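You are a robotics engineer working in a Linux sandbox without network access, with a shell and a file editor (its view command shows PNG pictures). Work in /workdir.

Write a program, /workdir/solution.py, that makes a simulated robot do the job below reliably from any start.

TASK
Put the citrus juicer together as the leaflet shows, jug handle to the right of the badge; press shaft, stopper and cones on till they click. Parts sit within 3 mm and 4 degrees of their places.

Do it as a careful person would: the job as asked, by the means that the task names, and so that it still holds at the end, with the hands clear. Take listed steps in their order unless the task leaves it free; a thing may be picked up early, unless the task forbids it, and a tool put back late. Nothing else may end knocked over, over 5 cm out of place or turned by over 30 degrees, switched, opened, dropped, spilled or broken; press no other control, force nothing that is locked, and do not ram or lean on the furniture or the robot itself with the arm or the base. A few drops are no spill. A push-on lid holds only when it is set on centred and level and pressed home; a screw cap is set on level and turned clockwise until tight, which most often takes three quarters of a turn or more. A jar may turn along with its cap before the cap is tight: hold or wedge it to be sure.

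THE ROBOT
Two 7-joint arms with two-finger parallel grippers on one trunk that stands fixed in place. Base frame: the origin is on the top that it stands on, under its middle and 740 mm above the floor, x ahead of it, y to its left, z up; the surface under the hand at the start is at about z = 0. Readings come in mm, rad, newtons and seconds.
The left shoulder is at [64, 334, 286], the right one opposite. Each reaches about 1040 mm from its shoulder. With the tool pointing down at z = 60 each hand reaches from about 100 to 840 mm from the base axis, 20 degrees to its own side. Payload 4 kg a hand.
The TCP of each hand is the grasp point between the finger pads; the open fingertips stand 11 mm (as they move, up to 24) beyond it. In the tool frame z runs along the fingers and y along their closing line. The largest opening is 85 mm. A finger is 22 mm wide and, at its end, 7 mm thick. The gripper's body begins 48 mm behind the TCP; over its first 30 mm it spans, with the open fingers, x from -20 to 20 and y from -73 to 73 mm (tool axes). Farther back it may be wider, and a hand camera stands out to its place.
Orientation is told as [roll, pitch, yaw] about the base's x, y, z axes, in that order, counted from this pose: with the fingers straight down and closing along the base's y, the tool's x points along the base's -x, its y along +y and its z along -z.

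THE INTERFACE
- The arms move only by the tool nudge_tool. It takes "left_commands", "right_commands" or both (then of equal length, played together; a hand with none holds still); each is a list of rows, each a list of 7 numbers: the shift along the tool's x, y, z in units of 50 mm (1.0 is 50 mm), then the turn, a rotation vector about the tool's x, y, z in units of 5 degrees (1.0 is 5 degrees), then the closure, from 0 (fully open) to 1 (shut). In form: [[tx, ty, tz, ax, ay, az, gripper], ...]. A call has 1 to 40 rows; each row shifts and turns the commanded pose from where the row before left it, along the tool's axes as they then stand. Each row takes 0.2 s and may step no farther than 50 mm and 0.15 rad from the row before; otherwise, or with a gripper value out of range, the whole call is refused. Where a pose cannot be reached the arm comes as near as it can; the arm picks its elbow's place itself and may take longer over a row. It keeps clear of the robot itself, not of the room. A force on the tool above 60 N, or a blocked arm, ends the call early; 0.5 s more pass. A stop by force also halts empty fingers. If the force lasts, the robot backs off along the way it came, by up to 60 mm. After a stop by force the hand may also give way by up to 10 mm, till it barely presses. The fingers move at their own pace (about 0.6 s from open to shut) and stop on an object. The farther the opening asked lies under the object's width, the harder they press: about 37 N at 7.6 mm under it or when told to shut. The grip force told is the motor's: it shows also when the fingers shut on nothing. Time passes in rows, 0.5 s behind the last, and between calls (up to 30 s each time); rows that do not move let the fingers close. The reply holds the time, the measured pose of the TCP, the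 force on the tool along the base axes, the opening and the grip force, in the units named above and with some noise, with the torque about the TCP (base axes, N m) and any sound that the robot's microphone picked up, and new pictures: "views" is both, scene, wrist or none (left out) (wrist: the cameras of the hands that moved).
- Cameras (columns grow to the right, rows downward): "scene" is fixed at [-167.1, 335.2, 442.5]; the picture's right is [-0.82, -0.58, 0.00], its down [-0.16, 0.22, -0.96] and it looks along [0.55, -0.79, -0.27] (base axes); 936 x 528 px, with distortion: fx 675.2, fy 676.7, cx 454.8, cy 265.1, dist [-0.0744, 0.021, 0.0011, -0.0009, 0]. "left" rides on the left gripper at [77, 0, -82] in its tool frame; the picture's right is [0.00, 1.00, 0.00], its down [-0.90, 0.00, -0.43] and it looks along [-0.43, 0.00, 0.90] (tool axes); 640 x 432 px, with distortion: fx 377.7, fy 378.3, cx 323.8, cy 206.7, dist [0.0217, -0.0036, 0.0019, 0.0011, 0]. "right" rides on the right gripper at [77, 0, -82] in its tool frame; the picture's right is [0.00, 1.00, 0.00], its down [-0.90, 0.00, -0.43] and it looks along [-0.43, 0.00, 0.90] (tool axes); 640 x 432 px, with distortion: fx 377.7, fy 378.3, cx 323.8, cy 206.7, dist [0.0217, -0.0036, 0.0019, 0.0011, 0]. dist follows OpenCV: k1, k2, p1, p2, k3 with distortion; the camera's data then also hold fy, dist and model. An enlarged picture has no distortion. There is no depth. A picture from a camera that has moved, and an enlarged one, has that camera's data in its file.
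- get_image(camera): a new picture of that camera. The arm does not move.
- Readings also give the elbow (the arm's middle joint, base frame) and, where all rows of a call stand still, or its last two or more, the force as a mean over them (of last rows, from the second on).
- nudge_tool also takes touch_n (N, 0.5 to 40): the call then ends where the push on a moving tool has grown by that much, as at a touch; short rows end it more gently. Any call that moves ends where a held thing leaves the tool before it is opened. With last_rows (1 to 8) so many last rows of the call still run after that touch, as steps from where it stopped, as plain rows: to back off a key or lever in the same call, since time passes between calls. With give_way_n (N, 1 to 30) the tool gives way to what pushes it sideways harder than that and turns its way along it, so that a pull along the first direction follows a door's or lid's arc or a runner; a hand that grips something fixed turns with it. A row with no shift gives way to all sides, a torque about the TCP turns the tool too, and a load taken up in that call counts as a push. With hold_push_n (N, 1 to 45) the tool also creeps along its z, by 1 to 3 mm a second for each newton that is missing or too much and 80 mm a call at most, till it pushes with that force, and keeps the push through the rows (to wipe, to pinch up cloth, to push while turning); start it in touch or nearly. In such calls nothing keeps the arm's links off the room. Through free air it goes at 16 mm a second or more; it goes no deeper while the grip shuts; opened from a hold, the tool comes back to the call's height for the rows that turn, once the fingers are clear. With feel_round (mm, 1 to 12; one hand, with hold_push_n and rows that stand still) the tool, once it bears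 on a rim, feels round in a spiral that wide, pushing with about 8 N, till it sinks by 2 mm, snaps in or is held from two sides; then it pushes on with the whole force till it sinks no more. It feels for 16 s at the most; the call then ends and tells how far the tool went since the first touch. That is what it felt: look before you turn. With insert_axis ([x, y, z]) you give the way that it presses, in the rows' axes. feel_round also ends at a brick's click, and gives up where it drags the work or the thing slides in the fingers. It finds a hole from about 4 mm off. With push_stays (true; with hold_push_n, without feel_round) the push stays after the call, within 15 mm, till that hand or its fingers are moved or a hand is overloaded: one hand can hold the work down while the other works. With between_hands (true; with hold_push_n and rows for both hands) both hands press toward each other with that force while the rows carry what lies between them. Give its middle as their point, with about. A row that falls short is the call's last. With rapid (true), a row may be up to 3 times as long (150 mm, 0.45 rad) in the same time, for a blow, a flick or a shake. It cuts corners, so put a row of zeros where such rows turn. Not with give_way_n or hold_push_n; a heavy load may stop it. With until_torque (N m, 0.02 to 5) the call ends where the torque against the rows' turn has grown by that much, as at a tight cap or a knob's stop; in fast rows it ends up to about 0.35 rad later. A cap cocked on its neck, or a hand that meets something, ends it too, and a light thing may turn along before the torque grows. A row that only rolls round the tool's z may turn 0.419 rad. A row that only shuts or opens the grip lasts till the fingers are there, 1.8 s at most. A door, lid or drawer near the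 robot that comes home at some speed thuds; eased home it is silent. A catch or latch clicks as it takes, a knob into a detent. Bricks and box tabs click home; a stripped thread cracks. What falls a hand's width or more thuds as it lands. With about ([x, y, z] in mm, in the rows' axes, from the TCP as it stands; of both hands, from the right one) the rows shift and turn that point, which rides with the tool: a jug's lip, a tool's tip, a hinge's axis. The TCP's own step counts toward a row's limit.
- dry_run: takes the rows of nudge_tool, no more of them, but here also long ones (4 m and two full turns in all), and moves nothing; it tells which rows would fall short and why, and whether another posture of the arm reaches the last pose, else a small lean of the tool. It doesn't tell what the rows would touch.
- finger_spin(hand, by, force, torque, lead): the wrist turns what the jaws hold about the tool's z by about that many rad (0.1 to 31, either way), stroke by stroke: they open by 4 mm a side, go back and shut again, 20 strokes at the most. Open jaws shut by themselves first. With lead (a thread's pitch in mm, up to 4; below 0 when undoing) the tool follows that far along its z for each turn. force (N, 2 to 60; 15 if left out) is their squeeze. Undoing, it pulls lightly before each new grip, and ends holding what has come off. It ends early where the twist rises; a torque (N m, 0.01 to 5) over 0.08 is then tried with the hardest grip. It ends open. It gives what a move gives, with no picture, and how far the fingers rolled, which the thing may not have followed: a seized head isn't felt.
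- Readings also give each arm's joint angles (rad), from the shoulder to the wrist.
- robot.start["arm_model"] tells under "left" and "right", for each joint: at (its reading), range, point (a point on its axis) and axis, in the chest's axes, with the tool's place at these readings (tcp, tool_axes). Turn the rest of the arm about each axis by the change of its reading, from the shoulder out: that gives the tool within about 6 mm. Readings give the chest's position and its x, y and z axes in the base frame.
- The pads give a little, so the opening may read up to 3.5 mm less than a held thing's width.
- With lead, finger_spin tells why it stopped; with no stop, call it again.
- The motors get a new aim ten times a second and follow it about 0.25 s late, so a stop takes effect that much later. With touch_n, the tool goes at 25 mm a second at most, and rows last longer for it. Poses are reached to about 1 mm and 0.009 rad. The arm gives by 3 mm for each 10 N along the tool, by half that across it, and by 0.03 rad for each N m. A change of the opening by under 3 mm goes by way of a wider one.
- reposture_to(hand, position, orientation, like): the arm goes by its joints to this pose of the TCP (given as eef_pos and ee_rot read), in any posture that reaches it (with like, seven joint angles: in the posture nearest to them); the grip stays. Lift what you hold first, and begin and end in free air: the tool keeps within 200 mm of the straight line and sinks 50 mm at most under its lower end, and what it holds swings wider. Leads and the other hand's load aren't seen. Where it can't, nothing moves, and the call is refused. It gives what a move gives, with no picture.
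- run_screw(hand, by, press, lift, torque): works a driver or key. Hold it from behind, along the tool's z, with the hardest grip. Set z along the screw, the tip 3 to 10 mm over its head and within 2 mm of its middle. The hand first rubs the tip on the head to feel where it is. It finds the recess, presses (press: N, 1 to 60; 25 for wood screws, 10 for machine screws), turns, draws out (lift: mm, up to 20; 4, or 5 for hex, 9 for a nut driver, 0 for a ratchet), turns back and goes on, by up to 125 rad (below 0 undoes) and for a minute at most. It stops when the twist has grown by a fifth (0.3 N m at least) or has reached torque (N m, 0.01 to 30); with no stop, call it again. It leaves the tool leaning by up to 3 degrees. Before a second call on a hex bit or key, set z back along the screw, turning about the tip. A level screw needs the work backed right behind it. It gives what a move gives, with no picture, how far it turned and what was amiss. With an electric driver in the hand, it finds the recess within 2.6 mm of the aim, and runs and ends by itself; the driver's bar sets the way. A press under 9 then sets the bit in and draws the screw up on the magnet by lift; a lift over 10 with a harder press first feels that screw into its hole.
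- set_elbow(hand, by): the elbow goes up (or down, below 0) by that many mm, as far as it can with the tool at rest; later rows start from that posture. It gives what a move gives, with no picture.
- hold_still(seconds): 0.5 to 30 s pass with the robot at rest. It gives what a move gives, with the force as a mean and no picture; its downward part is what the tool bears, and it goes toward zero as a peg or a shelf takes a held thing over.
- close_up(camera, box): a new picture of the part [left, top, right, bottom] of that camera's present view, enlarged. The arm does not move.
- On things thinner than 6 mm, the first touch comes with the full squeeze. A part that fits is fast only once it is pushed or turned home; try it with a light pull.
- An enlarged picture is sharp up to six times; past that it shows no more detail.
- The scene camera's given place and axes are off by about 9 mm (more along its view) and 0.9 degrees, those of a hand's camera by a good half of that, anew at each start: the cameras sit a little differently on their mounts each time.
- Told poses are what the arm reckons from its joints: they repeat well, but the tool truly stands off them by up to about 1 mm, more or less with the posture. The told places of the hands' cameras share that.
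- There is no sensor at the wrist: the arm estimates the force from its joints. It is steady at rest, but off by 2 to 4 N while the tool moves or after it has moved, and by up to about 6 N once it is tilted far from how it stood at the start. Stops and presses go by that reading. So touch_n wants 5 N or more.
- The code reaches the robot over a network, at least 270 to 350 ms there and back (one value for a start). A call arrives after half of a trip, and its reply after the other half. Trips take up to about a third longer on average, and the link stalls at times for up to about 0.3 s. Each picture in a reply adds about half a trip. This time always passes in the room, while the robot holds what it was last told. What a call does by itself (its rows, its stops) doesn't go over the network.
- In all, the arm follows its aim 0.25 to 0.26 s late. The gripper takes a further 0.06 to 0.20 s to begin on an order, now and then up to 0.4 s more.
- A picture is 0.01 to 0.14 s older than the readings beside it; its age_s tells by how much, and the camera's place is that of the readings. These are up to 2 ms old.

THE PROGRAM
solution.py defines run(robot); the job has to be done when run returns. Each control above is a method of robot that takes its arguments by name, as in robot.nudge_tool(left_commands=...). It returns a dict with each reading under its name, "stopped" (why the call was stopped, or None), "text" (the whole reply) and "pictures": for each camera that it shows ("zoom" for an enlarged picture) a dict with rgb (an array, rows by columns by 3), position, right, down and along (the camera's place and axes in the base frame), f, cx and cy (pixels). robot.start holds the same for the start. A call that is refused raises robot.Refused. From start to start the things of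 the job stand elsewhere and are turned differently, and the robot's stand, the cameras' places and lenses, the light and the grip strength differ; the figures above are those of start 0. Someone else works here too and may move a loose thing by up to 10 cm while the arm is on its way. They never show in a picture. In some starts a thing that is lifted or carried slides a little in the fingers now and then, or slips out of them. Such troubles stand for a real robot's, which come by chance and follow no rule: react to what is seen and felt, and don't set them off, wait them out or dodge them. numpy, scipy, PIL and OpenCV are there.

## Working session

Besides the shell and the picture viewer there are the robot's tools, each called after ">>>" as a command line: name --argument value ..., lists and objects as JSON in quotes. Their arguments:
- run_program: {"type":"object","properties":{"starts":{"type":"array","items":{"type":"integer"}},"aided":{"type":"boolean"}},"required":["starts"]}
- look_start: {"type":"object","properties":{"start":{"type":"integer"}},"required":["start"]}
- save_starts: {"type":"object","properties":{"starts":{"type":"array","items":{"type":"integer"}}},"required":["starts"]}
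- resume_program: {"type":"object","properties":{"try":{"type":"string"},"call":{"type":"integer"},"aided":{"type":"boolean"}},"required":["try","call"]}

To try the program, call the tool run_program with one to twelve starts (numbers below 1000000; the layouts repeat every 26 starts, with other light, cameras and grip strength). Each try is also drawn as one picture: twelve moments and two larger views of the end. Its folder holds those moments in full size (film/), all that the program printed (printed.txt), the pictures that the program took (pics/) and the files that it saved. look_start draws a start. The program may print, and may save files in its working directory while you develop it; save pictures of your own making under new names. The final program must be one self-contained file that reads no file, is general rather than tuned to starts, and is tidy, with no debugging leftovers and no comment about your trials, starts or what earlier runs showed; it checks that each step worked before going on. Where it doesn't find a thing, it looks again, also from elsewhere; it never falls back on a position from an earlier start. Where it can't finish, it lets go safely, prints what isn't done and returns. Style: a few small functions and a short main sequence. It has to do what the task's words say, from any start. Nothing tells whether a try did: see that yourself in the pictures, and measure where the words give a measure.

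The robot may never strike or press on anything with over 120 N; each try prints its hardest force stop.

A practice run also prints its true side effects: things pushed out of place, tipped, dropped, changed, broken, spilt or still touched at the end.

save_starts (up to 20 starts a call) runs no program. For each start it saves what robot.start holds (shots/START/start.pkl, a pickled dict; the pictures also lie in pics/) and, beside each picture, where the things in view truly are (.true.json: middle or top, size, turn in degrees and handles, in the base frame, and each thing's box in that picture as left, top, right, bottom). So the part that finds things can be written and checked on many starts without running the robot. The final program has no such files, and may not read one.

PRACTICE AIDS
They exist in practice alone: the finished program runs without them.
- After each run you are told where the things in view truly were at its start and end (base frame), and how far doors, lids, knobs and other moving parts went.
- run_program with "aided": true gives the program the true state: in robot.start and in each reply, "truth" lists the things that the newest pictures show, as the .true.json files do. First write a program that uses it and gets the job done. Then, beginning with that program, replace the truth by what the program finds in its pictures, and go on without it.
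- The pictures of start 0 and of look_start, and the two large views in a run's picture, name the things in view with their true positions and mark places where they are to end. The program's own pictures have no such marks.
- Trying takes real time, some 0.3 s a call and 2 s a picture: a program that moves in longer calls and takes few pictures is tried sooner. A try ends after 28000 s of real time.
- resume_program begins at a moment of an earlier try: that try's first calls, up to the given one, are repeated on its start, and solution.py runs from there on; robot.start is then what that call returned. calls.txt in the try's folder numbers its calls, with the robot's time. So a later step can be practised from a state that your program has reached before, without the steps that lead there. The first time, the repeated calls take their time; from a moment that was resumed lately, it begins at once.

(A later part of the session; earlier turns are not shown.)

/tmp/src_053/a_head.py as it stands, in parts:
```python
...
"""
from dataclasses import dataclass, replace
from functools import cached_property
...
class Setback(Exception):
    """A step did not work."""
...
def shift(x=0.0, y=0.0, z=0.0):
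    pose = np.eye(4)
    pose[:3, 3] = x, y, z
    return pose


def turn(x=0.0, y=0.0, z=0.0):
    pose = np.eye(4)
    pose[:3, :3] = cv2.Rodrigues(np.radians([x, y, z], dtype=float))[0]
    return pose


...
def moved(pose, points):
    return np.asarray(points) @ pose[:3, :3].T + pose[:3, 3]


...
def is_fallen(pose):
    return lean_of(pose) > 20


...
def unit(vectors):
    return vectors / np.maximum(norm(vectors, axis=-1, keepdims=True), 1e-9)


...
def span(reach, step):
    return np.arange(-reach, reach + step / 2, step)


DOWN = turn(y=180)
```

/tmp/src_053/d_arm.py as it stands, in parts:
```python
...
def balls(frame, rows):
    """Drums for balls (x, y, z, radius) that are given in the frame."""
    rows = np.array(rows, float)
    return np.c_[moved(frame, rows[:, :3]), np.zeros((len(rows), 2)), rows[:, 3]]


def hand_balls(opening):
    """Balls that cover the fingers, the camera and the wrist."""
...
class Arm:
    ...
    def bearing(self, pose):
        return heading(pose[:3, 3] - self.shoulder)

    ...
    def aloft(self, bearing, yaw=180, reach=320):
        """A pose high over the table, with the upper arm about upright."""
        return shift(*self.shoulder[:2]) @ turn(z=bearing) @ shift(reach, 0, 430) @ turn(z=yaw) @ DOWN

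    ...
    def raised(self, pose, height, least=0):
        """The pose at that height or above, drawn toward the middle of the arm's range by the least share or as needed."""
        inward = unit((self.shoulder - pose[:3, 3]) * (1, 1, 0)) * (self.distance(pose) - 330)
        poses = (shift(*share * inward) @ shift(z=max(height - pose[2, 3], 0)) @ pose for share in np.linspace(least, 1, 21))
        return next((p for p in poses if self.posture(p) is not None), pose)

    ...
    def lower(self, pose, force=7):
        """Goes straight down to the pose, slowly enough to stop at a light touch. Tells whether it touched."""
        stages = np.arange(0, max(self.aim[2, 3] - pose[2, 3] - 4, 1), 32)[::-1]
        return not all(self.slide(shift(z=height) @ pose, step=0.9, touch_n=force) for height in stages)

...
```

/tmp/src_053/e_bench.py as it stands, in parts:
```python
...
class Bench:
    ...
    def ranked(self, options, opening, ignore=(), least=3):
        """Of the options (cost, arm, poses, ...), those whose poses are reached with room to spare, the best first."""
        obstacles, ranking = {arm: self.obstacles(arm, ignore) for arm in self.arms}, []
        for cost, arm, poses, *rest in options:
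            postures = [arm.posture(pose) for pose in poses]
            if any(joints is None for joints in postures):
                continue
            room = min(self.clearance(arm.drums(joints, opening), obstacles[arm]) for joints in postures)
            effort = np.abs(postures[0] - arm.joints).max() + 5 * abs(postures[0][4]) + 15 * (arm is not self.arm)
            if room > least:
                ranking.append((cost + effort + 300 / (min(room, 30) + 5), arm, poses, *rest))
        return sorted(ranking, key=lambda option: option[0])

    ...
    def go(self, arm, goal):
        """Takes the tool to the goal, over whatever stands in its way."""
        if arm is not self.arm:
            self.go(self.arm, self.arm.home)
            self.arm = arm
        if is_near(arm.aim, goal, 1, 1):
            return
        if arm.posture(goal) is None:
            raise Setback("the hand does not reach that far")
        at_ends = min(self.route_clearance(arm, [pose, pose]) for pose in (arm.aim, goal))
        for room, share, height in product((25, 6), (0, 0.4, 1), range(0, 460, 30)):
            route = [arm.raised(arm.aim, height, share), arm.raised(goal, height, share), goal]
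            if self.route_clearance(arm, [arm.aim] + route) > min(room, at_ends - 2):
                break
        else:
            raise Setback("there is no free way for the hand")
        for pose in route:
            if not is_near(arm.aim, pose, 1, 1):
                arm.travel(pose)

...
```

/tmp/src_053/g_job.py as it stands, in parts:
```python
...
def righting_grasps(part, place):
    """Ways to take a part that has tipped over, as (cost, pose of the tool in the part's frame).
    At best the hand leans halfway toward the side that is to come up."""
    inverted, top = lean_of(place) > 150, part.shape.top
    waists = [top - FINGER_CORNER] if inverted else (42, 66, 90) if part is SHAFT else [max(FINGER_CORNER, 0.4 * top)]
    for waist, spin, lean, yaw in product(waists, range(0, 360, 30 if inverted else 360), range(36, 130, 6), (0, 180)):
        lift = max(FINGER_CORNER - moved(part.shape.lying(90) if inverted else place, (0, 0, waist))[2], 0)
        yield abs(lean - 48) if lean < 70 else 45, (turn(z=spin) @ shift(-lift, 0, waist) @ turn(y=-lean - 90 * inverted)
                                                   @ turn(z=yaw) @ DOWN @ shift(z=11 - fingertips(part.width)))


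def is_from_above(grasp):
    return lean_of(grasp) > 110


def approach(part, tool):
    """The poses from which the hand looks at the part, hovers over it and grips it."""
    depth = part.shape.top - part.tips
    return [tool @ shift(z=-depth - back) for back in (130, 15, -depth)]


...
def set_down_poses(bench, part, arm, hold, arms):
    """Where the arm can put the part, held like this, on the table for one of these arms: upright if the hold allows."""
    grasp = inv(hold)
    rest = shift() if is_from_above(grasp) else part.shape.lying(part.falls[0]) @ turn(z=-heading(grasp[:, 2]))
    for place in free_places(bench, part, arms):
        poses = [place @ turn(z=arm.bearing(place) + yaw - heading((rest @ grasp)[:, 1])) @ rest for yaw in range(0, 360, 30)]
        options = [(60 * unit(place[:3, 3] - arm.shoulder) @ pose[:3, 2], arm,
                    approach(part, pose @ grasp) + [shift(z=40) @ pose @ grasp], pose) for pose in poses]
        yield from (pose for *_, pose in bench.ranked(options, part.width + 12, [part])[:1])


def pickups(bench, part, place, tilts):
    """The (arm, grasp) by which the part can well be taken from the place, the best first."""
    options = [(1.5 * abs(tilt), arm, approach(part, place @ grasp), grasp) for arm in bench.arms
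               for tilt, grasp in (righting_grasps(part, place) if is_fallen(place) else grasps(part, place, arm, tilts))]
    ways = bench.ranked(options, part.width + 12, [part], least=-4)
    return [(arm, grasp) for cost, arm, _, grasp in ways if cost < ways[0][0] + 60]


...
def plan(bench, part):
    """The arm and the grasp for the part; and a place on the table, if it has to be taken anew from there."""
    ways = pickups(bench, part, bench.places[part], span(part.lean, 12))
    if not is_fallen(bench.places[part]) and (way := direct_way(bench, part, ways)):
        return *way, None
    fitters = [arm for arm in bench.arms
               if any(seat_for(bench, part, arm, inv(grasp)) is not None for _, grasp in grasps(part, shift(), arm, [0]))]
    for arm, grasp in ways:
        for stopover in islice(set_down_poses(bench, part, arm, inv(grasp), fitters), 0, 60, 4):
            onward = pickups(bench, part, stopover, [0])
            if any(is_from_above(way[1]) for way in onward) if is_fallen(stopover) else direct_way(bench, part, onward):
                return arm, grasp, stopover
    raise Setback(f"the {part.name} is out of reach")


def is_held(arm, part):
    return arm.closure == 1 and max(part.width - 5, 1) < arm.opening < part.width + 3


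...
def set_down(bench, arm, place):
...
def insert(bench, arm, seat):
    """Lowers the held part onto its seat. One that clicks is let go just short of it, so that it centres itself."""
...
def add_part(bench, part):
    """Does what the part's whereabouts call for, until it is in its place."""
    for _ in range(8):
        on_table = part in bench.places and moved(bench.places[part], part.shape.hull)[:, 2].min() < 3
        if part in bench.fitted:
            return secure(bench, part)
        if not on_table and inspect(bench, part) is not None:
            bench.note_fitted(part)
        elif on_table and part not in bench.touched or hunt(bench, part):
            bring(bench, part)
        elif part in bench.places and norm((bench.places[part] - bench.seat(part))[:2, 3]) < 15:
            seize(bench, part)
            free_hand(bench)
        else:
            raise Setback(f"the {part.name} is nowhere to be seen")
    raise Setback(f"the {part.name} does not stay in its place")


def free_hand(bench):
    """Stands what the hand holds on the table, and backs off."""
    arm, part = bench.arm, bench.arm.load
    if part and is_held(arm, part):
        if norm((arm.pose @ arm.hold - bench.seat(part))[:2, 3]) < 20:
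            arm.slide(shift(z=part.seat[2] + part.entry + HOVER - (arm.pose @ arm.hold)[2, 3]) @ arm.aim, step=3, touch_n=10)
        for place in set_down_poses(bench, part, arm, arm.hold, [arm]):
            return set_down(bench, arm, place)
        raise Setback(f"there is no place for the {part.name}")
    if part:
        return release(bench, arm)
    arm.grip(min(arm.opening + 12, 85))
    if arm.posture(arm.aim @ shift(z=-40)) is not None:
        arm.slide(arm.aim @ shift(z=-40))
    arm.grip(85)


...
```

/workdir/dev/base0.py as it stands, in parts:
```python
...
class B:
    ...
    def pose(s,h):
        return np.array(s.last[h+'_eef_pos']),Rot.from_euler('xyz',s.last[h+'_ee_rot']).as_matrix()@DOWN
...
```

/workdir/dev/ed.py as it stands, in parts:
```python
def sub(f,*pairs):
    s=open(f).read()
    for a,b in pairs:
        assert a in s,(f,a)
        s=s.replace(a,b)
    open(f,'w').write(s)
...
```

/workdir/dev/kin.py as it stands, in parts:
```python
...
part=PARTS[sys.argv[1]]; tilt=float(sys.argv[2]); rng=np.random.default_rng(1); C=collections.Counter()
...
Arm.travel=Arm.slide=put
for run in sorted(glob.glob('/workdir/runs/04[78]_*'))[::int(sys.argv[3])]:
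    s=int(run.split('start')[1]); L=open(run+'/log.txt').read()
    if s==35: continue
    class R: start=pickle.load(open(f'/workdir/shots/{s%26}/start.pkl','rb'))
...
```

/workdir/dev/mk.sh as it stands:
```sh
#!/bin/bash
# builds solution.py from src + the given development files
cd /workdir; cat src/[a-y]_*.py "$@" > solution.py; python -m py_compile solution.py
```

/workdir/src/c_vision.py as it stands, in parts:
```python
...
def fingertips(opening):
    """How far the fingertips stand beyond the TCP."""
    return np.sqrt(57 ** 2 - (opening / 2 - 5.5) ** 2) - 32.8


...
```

```bash
cd /workdir && python - <<'E'
import sys; sys.path.insert(0,'dev')
from ed import *
sub('src/g_job.py',('''        yield abs(lean - 48) if lean < 70 else 45, (turn(z=spin) @ shift(-lift, 0, waist) @ turn(y=-lean - 90 * inverted)
                                                   @ turn(z=yaw) @ DOWN @ shift(z=11 - fingertips(part.width)))
''','''        grasp = (turn(z=spin) @ shift(-lift, 0, waist) @ turn(y=-lean - 90 * inverted) @ turn(z=yaw) @ DOWN
                 @ shift(z=11 - fingertips(part.width)))
        hand = balls(grasp, hand_balls(part.width + 12))
        if not is_from_above(grasp) or (hand[:, 2] > hand[:, 5]).all():
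            yield abs(lean - 48) if is_from_above(grasp) else 35, grasp
'''),('''        options = [(60 * unit(place[:3, 3] - arm.shoulder) @ pose[:3, 2], arm,
                    approach(part, pose @ grasp) + [shift(z=40) @ pose @ grasp], pose) for pose in poses]
        yield from (pose for *_, pose in bench.ranked(options, part.width + 12, [part])[:1])
''','''        options = [(0, arm, approach(part, pose @ grasp)[1:] + [shift(z=40) @ pose @ grasp], pose) for pose in poses]
        yield from (pose for *_, pose in bench.ranked(options, part.width + 12, [part]))
'''),('def pickups(bench, part, place, tilts):','def pickups(bench, part, place, tilts, least=-4):'),('[part], least=-4)\n    return','[part], least)\n    return'),
('''    ways = pickups(bench, part, bench.places[part], span(part.lean, 12))
    if not is_fallen(bench.places[part]) and''','''    place, tilts = bench.places[part], span(part.lean, 12)
    ways = pickups(bench, part, place, tilts) or pickups(bench, part, place, tilts, least=-14)
    if not is_fallen(place) and'''),('fitters), 0, 60, 4)','fitters), 0, 600, 19)'))
sub('src/e_bench.py',('''cost + effort + 300 / (min(room, 30) + 5), arm''','''cost + effort + np.interp(room, (-15, -3, 0, 5, 15, 30), (400, 150, 60, 30, 15, 9)), arm'''),
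('''        for room, share, height in product((25, 6), (0, 0.4, 1), range(0, 460, 30)):
            route = [arm.raised(arm.aim, height, share), arm.raised(goal, height, share), goal]
''','''        detours = [[], *([arm.aloft(arm.bearing(pose))] for pose in (goal, arm.aim))]
        for detour, room, share, height in product(detours, (25, 6), (0, 0.4, 1), range(0, 460, 30)):
            route = [arm.raised(arm.aim, height, share), *detour, arm.raised(goal, height, share), goal]
'''))
E
sed -i 's/04\[78\]_\*/0[45][783]_*/; s/if s==35: continue/if s==43 or run.endswith("048_start35") or "043_" in run: continue/' dev/kin.py
(timeout 560 python dev/kin.py 'spout stopper' 90 1 > /tmp/k1 2>&1 &  timeout 560 python dev/kin.py 'drive shaft' 95 1 > /tmp/k2 2>&1; wait); cut -c1-2500 /tmp/k1 /tmp/k2
```

```text
26 [72, 48, 0] ok gap 63 1s | 27 [48, 12] ok gap 23 2s | 28 [84, 90, 90, 90, 90, 90] ok gap 51 1s | 29 [108, 36, 0] ok gap 8 1s | 30 [114, 54, 0] ok gap 36 2s | 31 [66, 0] ok gap 7 1s | 32 [90, 90, 90, 90, 90, 90] ok gap 68 1s | 33 [42, 0] ok gap 163 1s | 34 [96, 48, 0] ok gap 3 1s | 36 [60, 0] ok gap 57 1s | 37 [84, 48, 0] ok gap 30 1s | 38 [90, 60, 0] ok gap 70 1s | 39 [90, 60, 0] ok gap 43 1s | 40 [84, 48, 0] ok gap 18 1s | 41 [] s out of reach gap 1 0s | 42 [120, 90, 90, 90, 90, 90] ok gap 25 1s | 35 [102, 60, 0] ok gap 5 13s | 44 [126, 54, 0] ok gap 19 2s | 45 [66, 0] ok gap 42 1s | 46 [66, 0] ok gap 39 1s | 47 [48, 0] ok gap 101 1s | 48 [54, 0] ok gap 39 2s | 49 [102, 48, 0] ok gap 29 1s | 50 [72, 48, 0] ok gap 15 1s | 51 [96, 54] y for the hand [-0.85  1.05  0.    1.11 -0.43  1.46 -0.62] [-1.61  1.1   0.    1.37  0.82  1.35 -2.54] ends [-5, 44] [[-12, -12, 39], [-9, 82, 44]] gap 18 20s | Counter({'ok': 23, 's out of reach': 1, 'y for the hand': 1})
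26 [66, 0] ok gap 23 1s | 27 [96, 60, 0] ok gap 6 1s | 28 [48, 0] ok gap 13 5s | 29 [66, 0] ok gap 42 1s | 30 [48, 0] ok gap 36 1s | 31 [96, 66, 0] ok gap 27 1s | 32 [66, 0] ok gap 1 1s | 33 [60, 0] ok gap 0 5s | 34 [102, 60, 0] ok gap 28 1s | 36 [90, 48, 0] ok gap 11 2s | 37 [66, 0] ok gap 42 2s | 38 [48, 0] ok gap 2 1s | 39 [126, 48, 0] ok gap 25 2s | 40 [48, 0] ok gap 29 1s | 41 [48, 0] ok gap 12 1s | 42 [60, 0] ok gap 9 1s | 35 [96, 60, 0] ok gap 3 4s | 44 [60, 0] ok gap 56 1s | 45 [66, 0] ok gap 32 1s | 46 [108, 60, 0] ok gap 1 2s | 47 [54, 0] ok gap 64 4s | 48 [126, 66, 0] ok gap 9 2s | 49 [48, 0] ok gap 18 3s | 50 [48, 0] ok gap 17 1s | 51 [96, 96, 60, 0] ok gap 24 2s | Counter({'ok': 25})
```

```bash
cd /workdir && python - <<'E'
import sys; sys.path.insert(0,'dev')
from ed import *
sub('src/g_job.py',('''    for arm, grasp in ways:
        for stopover''','''    for arm, grasp in sorted(ways, key=lambda way: not is_from_above(way[1])):
        for stopover'''),
('''        for place in set_down_poses(bench, part, arm, arm.hold, [arm]):
            return set_down(bench, arm, place)
        raise Setback(f"there is no place for the {part.name}")
    if part:
''','''        with suppress(Setback, StopIteration):
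            return set_down(bench, arm, next(set_down_poses(bench, part, arm, arm.hold, [arm])))
    if part and is_held(arm, part):
        arm.lower(shift(z=-8 - height_of(part, arm.pose @ arm.hold)) @ arm.aim)
    if part:
'''),('''moved(bench.places[part], part.shape.hull)[:, 2].min() < 3''','height_of(part, bench.places[part]) < 3'),
('''def is_held(arm, part):''','''def height_of(part, pose):
    return moved(pose, part.shape.hull)[:, 2].min()


def is_held(arm, part):'''))
sub('src/a_head.py',('from dataclasses','from contextlib import suppress\nfrom dataclasses'))
E
sed -i 's/if s==43 or/if s==43 or s>60 or/' dev/kin.py
f(){ timeout 280 python dev/kin.py "$1" $2 $3 2>&1 | sed 's/ ok gap [0-9]*//g' | cut -c1-1500; }
(f 'spout stopper' 90 1 > /tmp/k1 &  f 'spout stopper' 180 2 > /tmp/k2; wait; f 'small reamer cone' 113 2 > /tmp/k3 & f 'large reamer cone' 101 2 > /tmp/k4; wait); cat /tmp/k[1-4]; cat dev/drop.py dev/few.py
```

```text
26 [48, 0] 1s | 27 [48, 12] 2s | 28 [66, 0] 1s | 29 [108, 36, 0] 1s | 30 [114, 54, 0] 2s | 31 [66, 0] 1s | 32 [90, 66, 0] 1s | 33 [42, 0] 1s | 34 [96, 48, 0] 1s | 36 [60, 0] 1s | 37 [84, 48, 0] 1s | 38 [66, 0] 1s | 39 [90, 60, 0] 1s | 40 [84, 48, 0] 1s | 41 [] s out of reach gap 1 0s | 42 [120, 66, 0] 8s | 35 [102, 60, 0] 15s | 44 [126, 54, 0] 3s | 45 [66, 0] 1s | 46 [66, 0] 1s | 47 [48, 0] 1s | 48 [54, 0] 2s | 49 [102, 48, 0] 1s | 50 [72, 48, 0] 1s | 51 [96, 54] y for the hand [-0.85  1.05  0.    1.11 -0.43  1.46 -0.62] [-1.61  1.1   0.    1.37  0.82  1.35 -2.54] ends [-5, 44] [[-12, -12, 39], [-9, 82, 44]] gap 18 22s | Counter({'ok': 23, 's out of reach': 1, 'y for the hand': 1})
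27 [84, 66, 0] 3s | 29 [114, 48, 0] 15s | 31 [114, 48, 0] 2s | 33 [90, 66, 0] 8s | 37 [78, 66, 0] 3s | 39 [48, 0] 1s | 41 [108, 66, 0] 2s | 35 [126, 66, 0] 5s | 44 [66, 0] 1s | 46 [126, 66, 0] 2s | 48 [48, 0] 1s | 50 [66, 0] 1s | Counter({'ok': 12})
27 [102, 48, 0] 2s | 29 [114, 54, 0] 2s | 31 [66, 0] 1s | 33 [120, 48, 0] 1s | 37 [60, 0] 1s | 39 [126, 66, 0] 5s | 41 [102, 54, 0] 2s | 35 [102, 48, 0] 1s | 44 [96, 60, 0] 2s | 46 [48, 0] 1s | 48 [102, 66, 0] 1s | 50 [114, 54, 0] 1s | Counter({'ok': 12})
_ins=insert
def insert(bench,arm,seat):
    part=arm.load
    if DROPS.get(part,0)>0:
        DROPS[part]-=1; rng=np.random.default_rng()
        for k in range(200):
            p=arm.aim.copy(); p[:2,3]+=rng.uniform(0.1,0.7)*(seat[:2,3]-p[:2,3])+rng.normal(0,15,2); p[2,3]+=rng.uniform(10,50+k)
            p=shift(*p[:3,3])@turn(z=rng.uniform(0,360))@DOWN@turn(y=rng.choice([-1,1])*rng.uniform(*TILT[part]))
            if bench.ranked([(0,arm,[p])],part.width+12,[part],least=10): break
        bench.go(arm,p); arm.grip(part.width+12); arm.grip(0)
        raise Setback('let go on purpose')
    _ins(bench,arm,seat)
TILT={SHAFT:(10,30),STOPPER:(30,70),SMALL_CONE:(60,80),LARGE_CONE:(60,80),WIPER:(20,50),COVER:(10,30),JUG:(5,20),SIEVE:(10,30),STRAINER:(10,30)}
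_hunt=hunt
def hunt(bench,part):
    r=_hunt(bench,part)
    if part in bench.touched: print('hunt',part.name,r,err(part.name,bench.places[part]))
    return r
_add=add_part
def add_part(bench,part):
    if part in ONLY: _add(bench,part)
```

```bash
cd /workdir && rm -rf runs/0[0-3]* runs/04[0-6]_*/pics 2>/dev/null; (cat dev/dbg.py dev/drop.py dev/few.py; echo "ONLY=(SHAFT,JUG,STOPPER,SMALL_CONE,LARGE_CONE); DROPS={SHAFT:1,STOPPER:1,SMALL_CONE:1,LARGE_CONE:1}") > /tmp/x.py; dev/mk.sh /tmp/x.py; python -c "import solution"; ls runs | head -3; timeout 200 python -u dev/kin.py 'large reamer cone' 101 5 2>&1 | cut -c1-600
```

```text
040_start21
041_start3
042_start3
30 [120, 66, 0] ok gap 57 2s | 40 [102, 66, 0] ok gap 26 1s | 44 [66, 0] ok gap 4 2s | 49 [72, 54, 0] ok gap 27 1s | Counter({'ok': 4})
```

>>> run_program --starts '[56,58,63,64,66,71,72,75]' --aided true

```text
start 56: the program ran to its end; ended at 1594 s after 526 calls; force stops 0; side effects: none; picture: runs/054_start56/film.png
truly, at the start (base frame, mm): juicer base middle [337.0, -177.0, 35.0], turned 87.0 degrees; juice jug middle [262.0, -430.0, 35.0], turned -109.0 degrees; fine juice sieve middle [145.0, 58.0, 14.0], turned -83.0 degrees; pulp strainer middle [365.0, 82.0, 17.0], turned -92.0 degrees; pulp wiper middle [460.0, -58.0, 8.0], turned -179.0 degrees; dust cover middle [458.0, -391.0, 37.0], turned -91.0 degrees; drive shaft middle [456.0, 187.0, 52.0], turned 38.0 degrees; spout stopper middle [303.0, -16.0, 11.0], turned 144.0 degrees; small reamer cone middle [343.0, 203.0, 20.0], turned -54.0 degrees; large reamer cone middle [351.0, -633.0, 27.0], turned -152.0 degrees; juicer leaflet middle [629.0, -160.0, 133.0], turned -90.0 degrees; press spindle middle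 [325.0, 335.0, 31.0], turned -90.0 degrees; spindle holder middle [325.0, 335.0, 15.0], turned -90.0 degrees; three-armed plate middle [427.0, 485.0, 9.0], turned -90.0 degrees
truly, at the end (base frame, mm): juicer base middle [337.0, -177.0, 35.0], turned 87.0 degrees; juice jug middle [262.0, -430.0, 35.0], turned -109.0 degrees; fine juice sieve middle [145.0, 58.0, 14.0], turned -83.0 degrees; pulp strainer middle [365.0, 82.0, 17.0], turned -92.0 degrees; pulp wiper middle [460.0, -58.0, 8.0], turned -179.0 degrees; dust cover middle [458.0, -391.0, 37.0], turned -91.0 degrees; drive shaft middle [335.0, 82.0, 31.0], turned -142.0 degrees; spout stopper middle [303.0, -16.0, 11.0], turned 144.0 degrees; small reamer cone middle [343.0, 203.0, 20.0], turned -54.0 degrees; large reamer cone middle [351.0, -633.0, 27.0], turned -152.0 degrees
#60 Setback: let go on purpose
#156 hunt drive shaft False [ 84.  -16.6  83.7] t18.7/74
#156 Setback: the drive shaft is nowhere to be seen
#250 hunt drive shaft False [ 84.  -16.6  83.7] t18.7/74
#250 Setback: the drive shaft is nowhere to be seen
#337 hunt drive shaft False [ 84.  -16.6  83.7] t18.7/74
#337 Setback: the drive shaft is nowhere to be seen
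#430 hunt drive shaft False [ 84.  -16.6  83.7] t18.7/74
#430 Setback: the drive shaft is nowhere to be seen
#522 hunt drive shaft False [ 84.  -16.6  83.7] t18.7/74
#522 Setback: the drive shaft is nowhere to be seen
#522 Giving up: too many setbacks. Not done: drive shaft, juice jug, spout stopper, fine juice sieve, pulp strainer, pulp wiper, small reamer cone, large reamer cone, dust cover
#526 BAD ['shaft 272.0 0 74', 'jug 276.5 164 0']

start 58: the program ran to its end; ended at 1196 s after 575 calls; force stops 0; side effects: none; picture: runs/054_start58/film.png
truly, at the start (base frame, mm): juicer base middle [316.0, -367.0, 35.0], turned -87.0 degrees; juice jug middle [261.0, -555.0, 35.0], turned 12.0 degrees; fine juice sieve middle [181.0, -137.0, 14.0], turned 94.0 degrees; pulp strainer middle [397.0, -146.0, 17.0], turned -53.0 degrees; pulp wiper middle [448.0, -371.0, 8.0], turned -103.0 degrees; dust cover middle [451.0, -570.0, 37.0], turned -83.0 degrees; drive shaft middle [436.0, -456.0, 52.0], turned -78.0 degrees; spout stopper middle [525.0, -740.0, 11.0], turned 143.0 degrees; small reamer cone middle [313.0, 5.0, 20.0], turned 170.0 degrees; large reamer cone middle [232.0, -754.0, 27.0], turned -55.0 degrees; juicer leaflet middle [634.0, -356.0, 133.0], turned -89.0 degrees; press spindle middle [325.0, 135.0, 31.0], turned -90.0 degrees; spindle holder middle [325.0, 135.0, 15.0], turned -90.0 degrees
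truly, at the end (base frame, mm): juicer base middle [316.0, -367.0, 35.0], turned -87.0 degrees; juice jug middle [317.0, -373.0, 97.0], turned -88.0 degrees; fine juice sieve middle [181.0, -137.0, 14.0], turned 94.0 degrees; pulp strainer middle [397.0, -146.0, 17.0], turned -53.0 degrees; pulp wiper middle [448.0, -371.0, 8.0], turned -103.0 degrees; dust cover middle [452.0, -575.0, 37.0], turned -83.0 degrees; drive shaft middle [316.0, -367.0, 114.0], turned -40.0 degrees; spout stopper middle [313.0, -290.0, 127.0], turned 35.0 degrees; small reamer cone middle [316.0, -367.0, 167.0], turned -118.0 degrees; large reamer cone middle [316.0, -367.0, 177.0], turned 107.0 degrees
#58 Setback: let go on purpose
#78 hunt drive shaft True [-0.7 -1.4  0.4] t93.1/95
#100 hunt drive shaft True [-0.  -0.2  0. ] t0.0/0
#158 Setback: the juice jug is not where it was
#171 hunt juice jug True [-1.5 -0.   0. ] y1.9 t0.0/0
#218 Setback: let go on purpose
#246 hunt spout stopper True [-0.7  0.   0. ] t90.0/90
#280 hunt spout stopper True [-0.1  0.3  0. ] t0.0/0
#366 Setback: let go on purpose
#389 hunt small reamer cone True [-0.2 -0.9  0.3] t113.0/115
#409 hunt small reamer cone True [-0.3 -1.   0.3] t113.0/115
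#442 hunt small reamer cone True [-0.4  0.1 -0.2] t0.0/0
#505 Setback: let go on purpose
#528 hunt large reamer cone True [-0.6 -0.4 -1. ] t0.0/0
#575 ALL GOOD []

start 63: the program ran to its end; ended at 1203 s after 547 calls; force stops 0; side effects: none; picture: runs/054_start63/film.png
truly, at the start (base frame, mm): juicer base middle [309.0, -164.0, 35.0], turned -89.0 degrees; juice jug middle [322.0, -566.0, 35.0], turned -7.0 degrees; fine juice sieve middle [181.0, 12.0, 14.0], turned 52.0 degrees; pulp strainer middle [442.0, 56.0, 17.0], turned -108.0 degrees; pulp wiper middle [488.0, -214.0, 8.0], turned 107.0 degrees; dust cover middle [305.0, -391.0, 37.0], turned 151.0 degrees; drive shaft middle [330.0, 115.0, 52.0], turned 8.0 degrees; spout stopper middle [463.0, -385.0, 11.0], turned 68.0 degrees; small reamer cone middle [406.0, 195.0, 20.0], turned 41.0 degrees; large reamer cone middle [560.0, -489.0, 27.0], turned 9.0 degrees; juicer leaflet middle [630.0, -175.0, 133.0], turned -90.0 degrees; press spindle middle [325.0, 335.0, 31.0], turned -90.0 degrees; spindle holder middle [325.0, 335.0, 15.0], turned -90.0 degrees; wooden leg middle [300.0, 420.0, 30.0], turned -90.0 degrees
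truly, at the end (base frame, mm): juicer base middle [309.0, -164.0, 35.0], turned -89.0 degrees; juice jug middle [309.0, -171.0, 97.0], turned -86.0 degrees; fine juice sieve middle [181.0, 12.0, 14.0], turned 52.0 degrees; pulp strainer middle [442.0, 56.0, 17.0], turned -108.0 degrees; pulp wiper middle [488.0, -214.0, 8.0], turned 107.0 degrees; dust cover middle [305.0, -391.0, 37.0], turned 151.0 degrees; drive shaft middle [309.0, -164.0, 115.0], turned 179.0 degrees; spout stopper middle [433.0, -311.0, 11.0], turned 12.0 degrees; small reamer cone middle [406.0, 195.0, 20.0], turned 41.0 degrees; large reamer cone middle [560.0, -489.0, 27.0], turned 9.0 degrees; wooden leg middle [300.0, 480.0, 30.0], turned -90.0 degrees
#58 Setback: let go on purpose
#78 hunt drive shaft True [ 1.1  0.8 -2.4] t77.3/77
#102 hunt drive shaft True [-0.2  0.3  0. ] t0.0/0
#198 Setback: let go on purpose
#217 hunt spout stopper True [ 0.3  0.1 -0. ] t90.0/90
#253 Setback: the hand has met something or lost its load
#273 hunt spout stopper True [0.9 0.1 0. ] t180.0/180
#285 SLIDE spout stopper [ 1.  -0.2 -0.7] 107 0
#294 hunt spout stopper True [-1.5  3.5  1. ] t0.0/56
#306 Setback: the spout stopper is not where it was
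#348 hunt spout stopper True [-1.2  3.3  1. ] t0.0/56
#363 SLIDE spout stopper [-10.2  -0.6  -0.1] 55 0
#368 SLIDE spout stopper [-10.5  -0.9  -0.1] 55 0
#373 SLIDE spout stopper [-9.9 -0.3  0.2] 55 0
#374 ['heard: pop'] spout stopper
#377 SLIDE spout stopper [-9.9  0.1  0. ] 55 0
#381 SLIDE spout stopper [-10.1  -0.2  -0.2] 55 0
#385 SLIDE spout stopper [-10.2  -0.5  -0.2] 54 0
#389 SLIDE spout stopper [-10.   -0.3   0.1] 55 0
#393 SLIDE spout stopper [-10.3   0.   -0.4] 55 0
#397 SLIDE spout stopper [-9.9 -0.8 -0.2] 55 0
#401 SLIDE spout stopper [-10.1  -0.4  -0.3] 55 0
#405 SLIDE spout stopper [-10.2  -0.5  -0.3] 55 0
#405 Setback: the spout stopper does not go home
#410 SLIDE spout stopper [-9.7 -0.5 -0.3] 55 0
#448 hunt spout stopper True [2.2 3.7 1. ] t0.0/56
#463 SLIDE spout stopper [-9.8  2.8 -0. ] 55 0
#468 SLIDE spout stopper [-10.4   2.8   0.9] 54 0
#473 SLIDE spout stopper [-9.7  2.3  0.4] 58 0
#477 SLIDE spout stopper [-9.7  2.6  0.3] 60 0
#481 SLIDE spout stopper [-9.8  2.6  0.3] 60 0
#485 SLIDE spout stopper [-10.3   2.2  -2.5] 61 0
#489 SLIDE spout stopper [-10.3   2.7  -2.7] 61 0
#489 Setback: the spout stopper does not go home
#494 SLIDE spout stopper [-10.3   2.2  -2.8] 61 0
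#543 hunt spout stopper False [23.1 20.4  0. ] t0.0/55
#543 Setback: the spout stopper is nowhere to be seen
#543 Giving up: too many setbacks. Not done: spout stopper, fine juice sieve, pulp strainer, pulp wiper, small reamer cone, large reamer cone, dust cover
#547 BAD ['jug 1.3 3 0', 'stopper 281.7 0 55']

start 64: the program ran to its end; ended at 1909 s after 858 calls; force stops 0; side effects: pp holder was pushed out of place; picture: runs/054_start64/film.png
truly, at the start (base frame, mm): juicer base middle [207.0, -546.0, 35.0], turned -176.0 degrees; juice jug middle [210.0, -804.0, 35.0], turned 52.0 degrees; fine juice sieve middle [290.0, -374.0, 14.0], turned 5.0 degrees; pulp strainer middle [446.0, -333.0, 17.0], turned -82.0 degrees; pulp wiper middle [455.0, -500.0, 8.0], turned -105.0 degrees; dust cover middle [423.0, -784.0, 37.0], turned -112.0 degrees; drive shaft middle [341.0, -624.0, 52.0], turned 148.0 degrees; spout stopper middle [474.0, -655.0, 11.0], turned 10.0 degrees; small reamer cone middle [277.0, -241.0, 20.0], turned -140.0 degrees; large reamer cone middle [252.0, -1009.0, 27.0], turned -32.0 degrees; spindle holder middle [325.0, -65.0, 15.0], turned -90.0 degrees; wooden leg middle [300.0, 20.0, 30.0], turned -90.0 degrees; three-armed plate middle [427.0, 85.0, 9.0], turned -90.0 degrees
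truly, at the end (base frame, mm): juicer base middle [207.0, -546.0, 35.0], turned -176.0 degrees; juice jug middle [200.0, -547.0, 97.0], turned -176.0 degrees; fine juice sieve middle [290.0, -374.0, 14.0], turned 5.0 degrees; pulp strainer middle [446.0, -333.0, 17.0], turned -82.0 degrees; pulp wiper middle [455.0, -500.0, 8.0], turned -105.0 degrees; dust cover middle [423.0, -784.0, 37.0], turned -112.0 degrees; drive shaft middle [207.0, -546.0, 114.0], turned 168.0 degrees; spout stopper middle [283.0, -542.0, 127.0], turned -39.0 degrees; small reamer cone middle [207.0, -546.0, 167.0], turned 2.0 degrees; large reamer cone middle [140.0, -893.0, 23.0], turned -88.0 degrees; pasta die middle [255.0, 555.0, 9.0], turned -90.0 degrees
 [-2.2  4.1  2.9] 119 0
#481 SLIDE large reamer cone [-2.8  4.2  2.8] 119 0
#485 SLIDE large reamer cone [-1.9  3.7  2.7] 119 0
#489 SLIDE large reamer cone [-1.9  4.5  2.8] 118 0
#493 SLIDE large reamer cone [-2.2  3.7  2.7] 118 0
#497 SLIDE large reamer cone [-2.   4.7  2.7] 118 0
#501 SLIDE large reamer cone [-2.5  3.9  3. ] 118 0
#505 SLIDE large reamer cone [-2.6  4.3  2.6] 118 0
#509 SLIDE large reamer cone [-1.8  3.5  3.5] 118 0
#513 SLIDE large reamer cone [-1.9  4.6  2.9] 119 0
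#517 SLIDE large reamer cone [-2.3  4.4  2.8] 119 0
#521 SLIDE large reamer cone [-2.4  4.2  2.9] 119 0
#522 Setback: the large reamer cone does not go home
#526 SLIDE large reamer cone [-2.   4.4  2.8] 119 0
#551 hunt large reamer cone True [-5.   4.9  2. ] t0.0/119
#562 Setback: the large reamer cone is not where it was
#655 hunt large reamer cone True [190.3 831.1   3. ] t0.0/118
#667 SLIDE large reamer cone [741.1 414.6   5.6] 118 0
#671 SLIDE large reamer cone [-164.6 -311.5  207.6] 118 0
#676 SLIDE large reamer cone [-164.4 -311.8  187.3] 118 0
#680 SLIDE large reamer cone [-163.5 -312.1  187.3] 118 0
#684 SLIDE large reamer cone [-164.2 -312.5  187.3] 118 0
#688 SLIDE large reamer cone [-164.5 -312.2  187.3] 118 0
#692 SLIDE large reamer cone [-164.9 -311.5  187.3] 118 0
#696 SLIDE large reamer cone [-164.5 -310.8  187.3] 118 0
#700 SLIDE large reamer cone [-163.8 -311.6  187.2] 118 0
#704 SLIDE large reamer cone [-163.7 -312.7  187.6] 118 0
#708 SLIDE large reamer cone [-165.1 -312.8  187.6] 118 0
#712 SLIDE large reamer cone [-165.6 -311.5  187.3] 118 0
#716 SLIDE large reamer cone [-164.6 -310.5  187.2] 118 0
#720 SLIDE large reamer cone [-163.2 -310.3  187.4] 118 0
#724 SLIDE large reamer cone [-162.8 -311.9  187.5] 118 0
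#725 Setback: the large reamer cone does not go home
#730 SLIDE large reamer cone [ 677.2 -230.    26.4] 118 0
#756 hunt large reamer cone True [-4.5  5.2  3. ] t0.0/118
#767 SLIDE large reamer cone [-3.4  0.4  3. ] 117 0
#771 SLIDE large reamer cone [-2.8 -0.2  3.2] 118 0
#776 SLIDE large reamer cone [-2.8  1.1  2.4] 116 0
#780 SLIDE large reamer cone [-3.1  0.7  2.2] 114 0
#784 SLIDE large reamer cone [-3.7  1.5  1.1] 110 0
#784 Setback: the large reamer cone does not go home
#788 SLIDE large reamer cone [-3.2  1.3  0.8] 110 0
#846 hunt large reamer cone True [-3.3  0.8  3. ] t0.0/134
#854 Setback: the large reamer cone is not where it was
#854 Giving up: too many setbacks. Not done: large reamer cone, dust cover
#858 BAD ['cone 385.1 0 134']

start 66: the program ran to its end; ended at 659 s after 262 calls; force stops 0; side effects: none; picture: runs/054_start66/film.png
truly, at the start (base frame, mm): juicer base middle [277.0, -510.0, 35.0], turned 3.0 degrees; juice jug middle [108.0, -701.0, 35.0], turned 79.0 degrees; fine juice sieve middle [249.0, -117.0, 14.0], turned -95.0 degrees; pulp strainer middle [349.0, -317.0, 17.0], turned -174.0 degrees; pulp wiper middle [420.0, -473.0, 8.0], turned -165.0 degrees; dust cover middle [437.0, -631.0, 37.0], turned -93.0 degrees; drive shaft middle [463.0, -309.0, 52.0], turned -64.0 degrees; spout stopper middle [244.0, -384.0, 11.0], turned 167.0 degrees; small reamer cone middle [377.0, -138.0, 20.0], turned -33.0 degrees; large reamer cone middle [469.0, -752.0, 27.0], turned -87.0 degrees; juicer leaflet middle [633.0, -431.0, 133.0], turned -90.0 degrees; press spindle middle [325.0, 35.0, 31.0], turned -90.0 degrees; spindle holder middle [325.0, 35.0, 15.0], turned -90.0 degrees; wooden leg middle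 [300.0, 120.0, 30.0], turned -90.0 degrees; wooden leg middle [300.0, 180.0, 30.0], turned -90.0 degrees; thumb nut middle [235.0, 115.0, 7.0], turned -90.0 degrees
truly, at the end (base frame, mm): juicer base middle [277.0, -510.0, 35.0], turned 3.0 degrees; juice jug middle [284.0, -509.0, 97.0], turned 3.0 degrees; fine juice sieve middle [249.0, -117.0, 14.0], turned -95.0 degrees; pulp strainer middle [349.0, -317.0, 17.0], turned -174.0 degrees; pulp wiper middle [420.0, -473.0, 8.0], turned -165.0 degrees; dust cover middle [437.0, -631.0, 37.0], turned -93.0 degrees; drive shaft middle [277.0, -510.0, 114.0], turned 74.0 degrees; spout stopper middle [344.0, -396.0, 11.0], turned -75.0 degrees; small reamer cone middle [377.0, -138.0, 20.0], turned -33.0 degrees; large reamer cone middle [469.0, -752.0, 27.0], turned -87.0 degrees
#60 Setback: let go on purpose
#79 hunt drive shaft True [ 0.2 -0.4  0. ] t0.0/0
#174 ['heard: thud'] spout stopper
#175 Setback: let go on purpose
#194 hunt spout stopper True [-0.3 -0.1  0. ] t180.0/180
#194 Setback: the spout stopper is out of reach
#210 hunt spout stopper True [-0.4  0.   0. ] t180.0/180
#210 Setback: the spout stopper is out of reach
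#226 hunt spout stopper True [-0.2 -0.1  0. ] t180.0/180
#226 Setback: the spout stopper is out of reach
#242 hunt spout stopper True [-0.2 -0.1  0. ] t180.0/180
#242 Setback: the spout stopper is out of reach
#258 hunt spout stopper True [-0.2 -0.3  0. ] t180.0/180
#258 Setback: the spout stopper is out of reach
#258 Giving up: too many setbacks. Not done: spout stopper, fine juice sieve, pulp strainer, pulp wiper, small reamer cone, large reamer cone, dust cover
#262 BAD ['stopper 219.3 0 180', 'cone 412.2 0 0']

start 71: the program ran to its end; ended at 1137 s after 495 calls; force stops 0; side effects: none; picture: runs/054_start71/film.png
truly, at the start (base frame, mm): juicer base middle [298.0, -356.0, 35.0], turned -96.0 degrees; juice jug middle [204.0, -666.0, 35.0], turned 53.0 degrees; fine juice sieve middle [184.0, -97.0, 14.0], turned 143.0 degrees; pulp strainer middle [409.0, -140.0, 17.0], turned -170.0 degrees; pulp wiper middle [227.0, -234.0, 8.0], turned -6.0 degrees; dust cover middle [460.0, -565.0, 37.0], turned -90.0 degrees; drive shaft middle [337.0, -475.0, 52.0], turned -168.0 degrees; spout stopper middle [486.0, -427.0, 11.0], turned -134.0 degrees; small reamer cone middle [502.0, 31.0, 20.0], turned 47.0 degrees; large reamer cone middle [379.0, -728.0, 27.0], turned 11.0 degrees; juicer leaflet middle [637.0, -330.0, 133.0], turned -89.0 degrees; spindle holder middle [325.0, 135.0, 15.0], turned -90.0 degrees
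truly, at the end (base frame, mm): juicer base middle [298.0, -356.0, 35.0], turned -96.0 degrees; juice jug middle [299.0, -362.0, 97.0], turned -71.0 degrees; fine juice sieve middle [184.0, -97.0, 14.0], turned 143.0 degrees; pulp strainer middle [409.0, -140.0, 17.0], turned -170.0 degrees; pulp wiper middle [227.0, -234.0, 8.0], turned -6.0 degrees; dust cover middle [460.0, -565.0, 37.0], turned -90.0 degrees; drive shaft middle [298.0, -356.0, 114.0], turned -69.0 degrees; spout stopper middle [441.0, -395.0, 11.0], turned 45.0 degrees; small reamer cone middle [502.0, 31.0, 20.0], turned 47.0 degrees; large reamer cone middle [379.0, -728.0, 27.0], turned 11.0 degrees
#60 Setback: let go on purpose
#82 hunt drive shaft True [-0.9  1.1  0.4] t93.0/95
#102 hunt drive shaft True [-1.1 -0.2  0. ] t0.0/0
#197 ['heard: pop'] spout stopper
#199 Setback: let go on purpose
#268 hunt spout stopper False [-0.6 -0.8 68.4] t60.7/64
#268 Setback: the spout stopper is nowhere to be seen
#322 hunt spout stopper False [-0.6 -0.8 68.4] t60.7/64
#322 Setback: the spout stopper is nowhere to be seen
#383 hunt spout stopper False [-0.6 -0.8 68.4] t60.7/64
#383 Setback: the spout stopper is nowhere to be seen
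#437 hunt spout stopper False [-0.6 -0.8 68.4] t60.7/64
#437 Setback: the spout stopper is nowhere to be seen
#491 hunt spout stopper False [-0.6 -0.8 68.4] t60.7/64
#491 Setback: the spout stopper is nowhere to be seen
#491 Giving up: too many setbacks. Not done: spout stopper, fine juice sieve, pulp strainer, pulp wiper, small reamer cone, large reamer cone, dust cover
#495 BAD ['jug 1.6 25 0', 'stopper 212.2 0 64']

start 72: the program ran to its end; ended at 1674 s after 827 calls; force stops 0; side effects: pp holder was pushed out of place; picture: runs/054_start72/film.png
truly, at the start (base frame, mm): juicer base middle [239.0, 99.0, 35.0], turned -174.0 degrees; juice jug middle [246.0, -101.0, 35.0], turned -170.0 degrees; fine juice sieve middle [199.0, 302.0, 14.0], turned 18.0 degrees; pulp strainer middle [405.0, 282.0, 17.0], turned -59.0 degrees; pulp wiper middle [448.0, 59.0, 8.0], turned -18.0 degrees; dust cover middle [451.0, -121.0, 37.0], turned -97.0 degrees; drive shaft middle [366.0, 109.0, 52.0], turned -47.0 degrees; spout stopper middle [524.0, -289.0, 11.0], turned -86.0 degrees; small reamer cone middle [403.0, 420.0, 20.0], turned -26.0 degrees; large reamer cone middle [338.0, -259.0, 27.0], turned -113.0 degrees; juicer leaflet middle [634.0, 21.0, 133.0], turned -91.0 degrees; press spindle middle [325.0, 535.0, 31.0], turned -90.0 degrees; spindle holder middle [325.0, 535.0, 15.0], turned -90.0 degrees; three-armed plate middle [427.0, 685.0, 9.0], turned -90.0 degrees; wooden leg middle [300.0, 620.0, 30.0], turned -90.0 degrees; wooden leg middle [300.0, 680.0, 30.0], turned -90.0 degrees
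truly, at the end (base frame, mm): juicer base middle [239.0, 99.0, 35.0], turned -174.0 degrees; juice jug middle [233.0, 97.0, 97.0], turned -174.0 degrees; fine juice sieve middle [199.0, 302.0, 14.0], turned 18.0 degrees; pulp strainer middle [405.0, 282.0, 17.0], turned -59.0 degrees; pulp wiper middle [448.0, 59.0, 8.0], turned -18.0 degrees; dust cover middle [451.0, -121.0, 37.0], turned -97.0 degrees; drive shaft middle [239.0, 98.0, 114.0], turned 73.0 degrees; spout stopper middle [316.0, 106.0, 127.0], turned -128.0 degrees; small reamer cone middle [239.0, 98.0, 167.0], turned -62.0 degrees; large reamer cone middle [335.0, -28.0, 24.0], turned 170.0 degrees; wooden leg middle [300.0, 620.0, 30.0], turned -90.0 degrees; wooden leg middle [300.0, 680.0, 30.0], turned -90.0 degrees; thumb nut middle [235.0, 615.0, 7.0], turned -90.0 degrees; thumb nut middle [235.0, 680.0, 7.0], turned -90.0 degrees; wooden leg middle [300.0, 740.0, 30.0], turned -90.0 degrees
: the large reamer cone is not where it was
#597 hunt large reamer cone True [ -9.4 561.1   2. ] t0.0/119
#609 SLIDE large reamer cone [-471.   308.4    3.6] 119 0
#613 SLIDE large reamer cone [  69.7 -144.5  206. ] 119 0
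#617 ['heard: pop'] large reamer cone
#618 SLIDE large reamer cone [  69.7 -143.6  185.9] 119 0
#622 SLIDE large reamer cone [  70.4 -142.8  186.1] 119 0
#626 SLIDE large reamer cone [  70.5 -143.9  186. ] 119 0
#630 SLIDE large reamer cone [  70.1 -143.9  185.6] 119 0
#634 SLIDE large reamer cone [  69.7 -143.9  185.9] 119 0
#638 SLIDE large reamer cone [  69.4 -143.5  186.1] 119 0
#642 SLIDE large reamer cone [  69.5 -142.9  185.9] 119 0
#646 SLIDE large reamer cone [  71.  -142.4  186.1] 119 0
#650 SLIDE large reamer cone [  71.3 -144.1  186.1] 119 0
#654 SLIDE large reamer cone [  70.2 -144.   186.8] 119 0
#658 SLIDE large reamer cone [  68.7 -143.9  187. ] 119 0
#662 SLIDE large reamer cone [  68.1 -142.   186.9] 119 0
#666 SLIDE large reamer cone [  69.2 -141.   187.3] 119 0
#667 Setback: the large reamer cone does not go home
#671 SLIDE large reamer cone [428.6 -26.1  26.4] 119 0
#692 hunt large reamer cone True [148.8 408.7   2. ] t0.0/119
#700 Setback: the large reamer cone is not where it was
#720 hunt large reamer cone True [148.4 408.7   2. ] t0.0/119
#728 Setback: the large reamer cone is not where it was
#748 hunt large reamer cone True [147.8 407.8   2. ] t0.0/119
#760 SLIDE large reamer cone [411.4 126.2   2.3] 119 0
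#764 SLIDE large reamer cone [ 100.8 -121.1  207. ] 119 0
#769 SLIDE large reamer cone [ 100.9 -120.8  187.1] 119 0
#773 SLIDE large reamer cone [ 101.3 -120.2  186.8] 119 0
#777 SLIDE large reamer cone [ 101.8 -121.   186.7] 119 0
#781 SLIDE large reamer cone [ 101.7 -121.3  186.8] 119 0
#785 SLIDE large reamer cone [ 100.7 -121.6  187.1] 119 0
#789 SLIDE large reamer cone [ 100.  -121.5  186.7] 119 0
#793 SLIDE large reamer cone [ 100.3 -120.2  187.4] 119 0
#797 SLIDE large reamer cone [ 101.8 -120.2  186.7] 119 0
#801 SLIDE large reamer cone [ 102.3 -121.6  186.8] 119 0
#805 SLIDE large reamer cone [ 101.1 -121.9  187.4] 119 0
#809 SLIDE large reamer cone [  99.2 -121.8  187.7] 119 0
#813 SLIDE large reamer cone [  98.7 -120.4  187.5] 119 0
#817 SLIDE large reamer cone [ 100.  -119.1  188. ] 119 0
#818 Setback: the large reamer cone does not go home
#818 Giving up: too many setbacks. Not done: large reamer cone, dust cover
#822 SLIDE large reamer cone [385.1 189.9  26.7] 119 0
#827 BAD ['cone 220.1 0 119']

start 75: the program ran to its end; ended at 1010 s after 459 calls; force stops 0; side effects: none; picture: runs/054_start75/film.png
truly, at the start (base frame, mm): juicer base middle [289.0, -672.0, 35.0], turned 161.0 degrees; juice jug middle [255.0, -951.0, 35.0], turned 103.0 degrees; fine juice sieve middle [234.0, -478.0, 14.0], turned -116.0 degrees; pulp strainer middle [411.0, -455.0, 17.0], turned -91.0 degrees; pulp wiper middle [461.0, -619.0, 8.0], turned -105.0 degrees; dust cover middle [440.0, -858.0, 37.0], turned -102.0 degrees; drive shaft middle [350.0, -287.0, 52.0], turned 144.0 degrees; spout stopper middle [216.0, -788.0, 11.0], turned -6.0 degrees; small reamer cone middle [443.0, -307.0, 20.0], turned -3.0 degrees; large reamer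 cone middle [482.0, -1008.0, 27.0], turned -85.0 degrees; pasta press leaflet middle [629.0, 170.0, 133.0], turned -90.0 degrees; three-armed plate middle [427.0, -15.0, 9.0], turned -90.0 degrees; press spindle middle [325.0, -165.0, 31.0], turned -90.0 degrees; wooden leg middle [300.0, -20.0, 30.0], turned -90.0 degrees; wooden leg middle [300.0, -80.0, 30.0], turned -90.0 degrees; spindle holder middle [325.0, -165.0, 15.0], turned -90.0 degrees
truly, at the end (base frame, mm): juicer base middle [289.0, -672.0, 35.0], turned 161.0 degrees; juice jug middle [284.0, -670.0, 97.0], turned 161.0 degrees; fine juice sieve middle [234.0, -478.0, 14.0], turned -116.0 degrees; pulp strainer middle [411.0, -455.0, 17.0], turned -91.0 degrees; pulp wiper middle [461.0, -619.0, 8.0], turned -105.0 degrees; dust cover middle [440.0, -858.0, 37.0], turned -102.0 degrees; drive shaft middle [289.0, -672.0, 114.0], turned 139.0 degrees; spout stopper middle [362.0, -697.0, 127.0], turned 136.0 degrees; small reamer cone middle [444.0, -323.0, 17.0], turned -54.0 degrees; large reamer cone middle [482.0, -1008.0, 27.0], turned -85.0 degrees; press spindle middle [325.0, -165.0, 31.0], turned -90.0 degrees; spindle holder middle [325.0, -165.0, 15.0], turned -90.0 degrees; wooden leg middle [300.0, -80.0, 30.0], turned -90.0 degrees; three-armed plate middle [427.0, -15.0, 9.0], turned -90.0 degrees; thumb nut middle [235.0, -85.0, 7.0], turned -90.0 degrees; wooden leg middle [300.0, -20.0, 30.0], turned -90.0 degrees
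#62 Setback: the hand has met something or lost its load
#81 hunt drive shaft True [-1.2  0.8  0.4] t94.0/95
#103 hunt drive shaft True [-0.2 -0.4  0.4] t97.7/95
#111 Setback: the drive shaft is not where it was
#127 hunt drive shaft True [ 0.7 -0.5  0.4] t91.9/95
#132 Setback: the drive shaft is not where it was
#148 hunt drive shaft True [ 0.9 -0.5  0.4] t91.8/95
#153 Setback: the drive shaft is not where it was
#169 hunt drive shaft True [ 0.4 -0.3  0.4] t93.8/95
#191 hunt drive shaft True [0.4 0.  0. ] t0.0/0
#254 ['heard: thud'] juice jug
#255 Setback: the hand has met something or lost its load
#271 hunt juice jug True [-0.  -0.8  0. ] y0.2 t0.0/0
#322 Setback: let go on purpose
#342 hunt spout stopper True [-0.5 -0.3  0. ] t90.0/90
#364 hunt spout stopper True [-0.5  0.2  0. ] t0.0/0
#438 ['heard: thud'] small reamer cone
#439 Setback: let go on purpose
#459 hunt small reamer cone True [-0.7  0.4  0.3] t113.0/115
#459 CRASH IndexError('list index out of range')
#459 BAD ['cone 410.2 0 115', 'cone 415.1 0 0']
```

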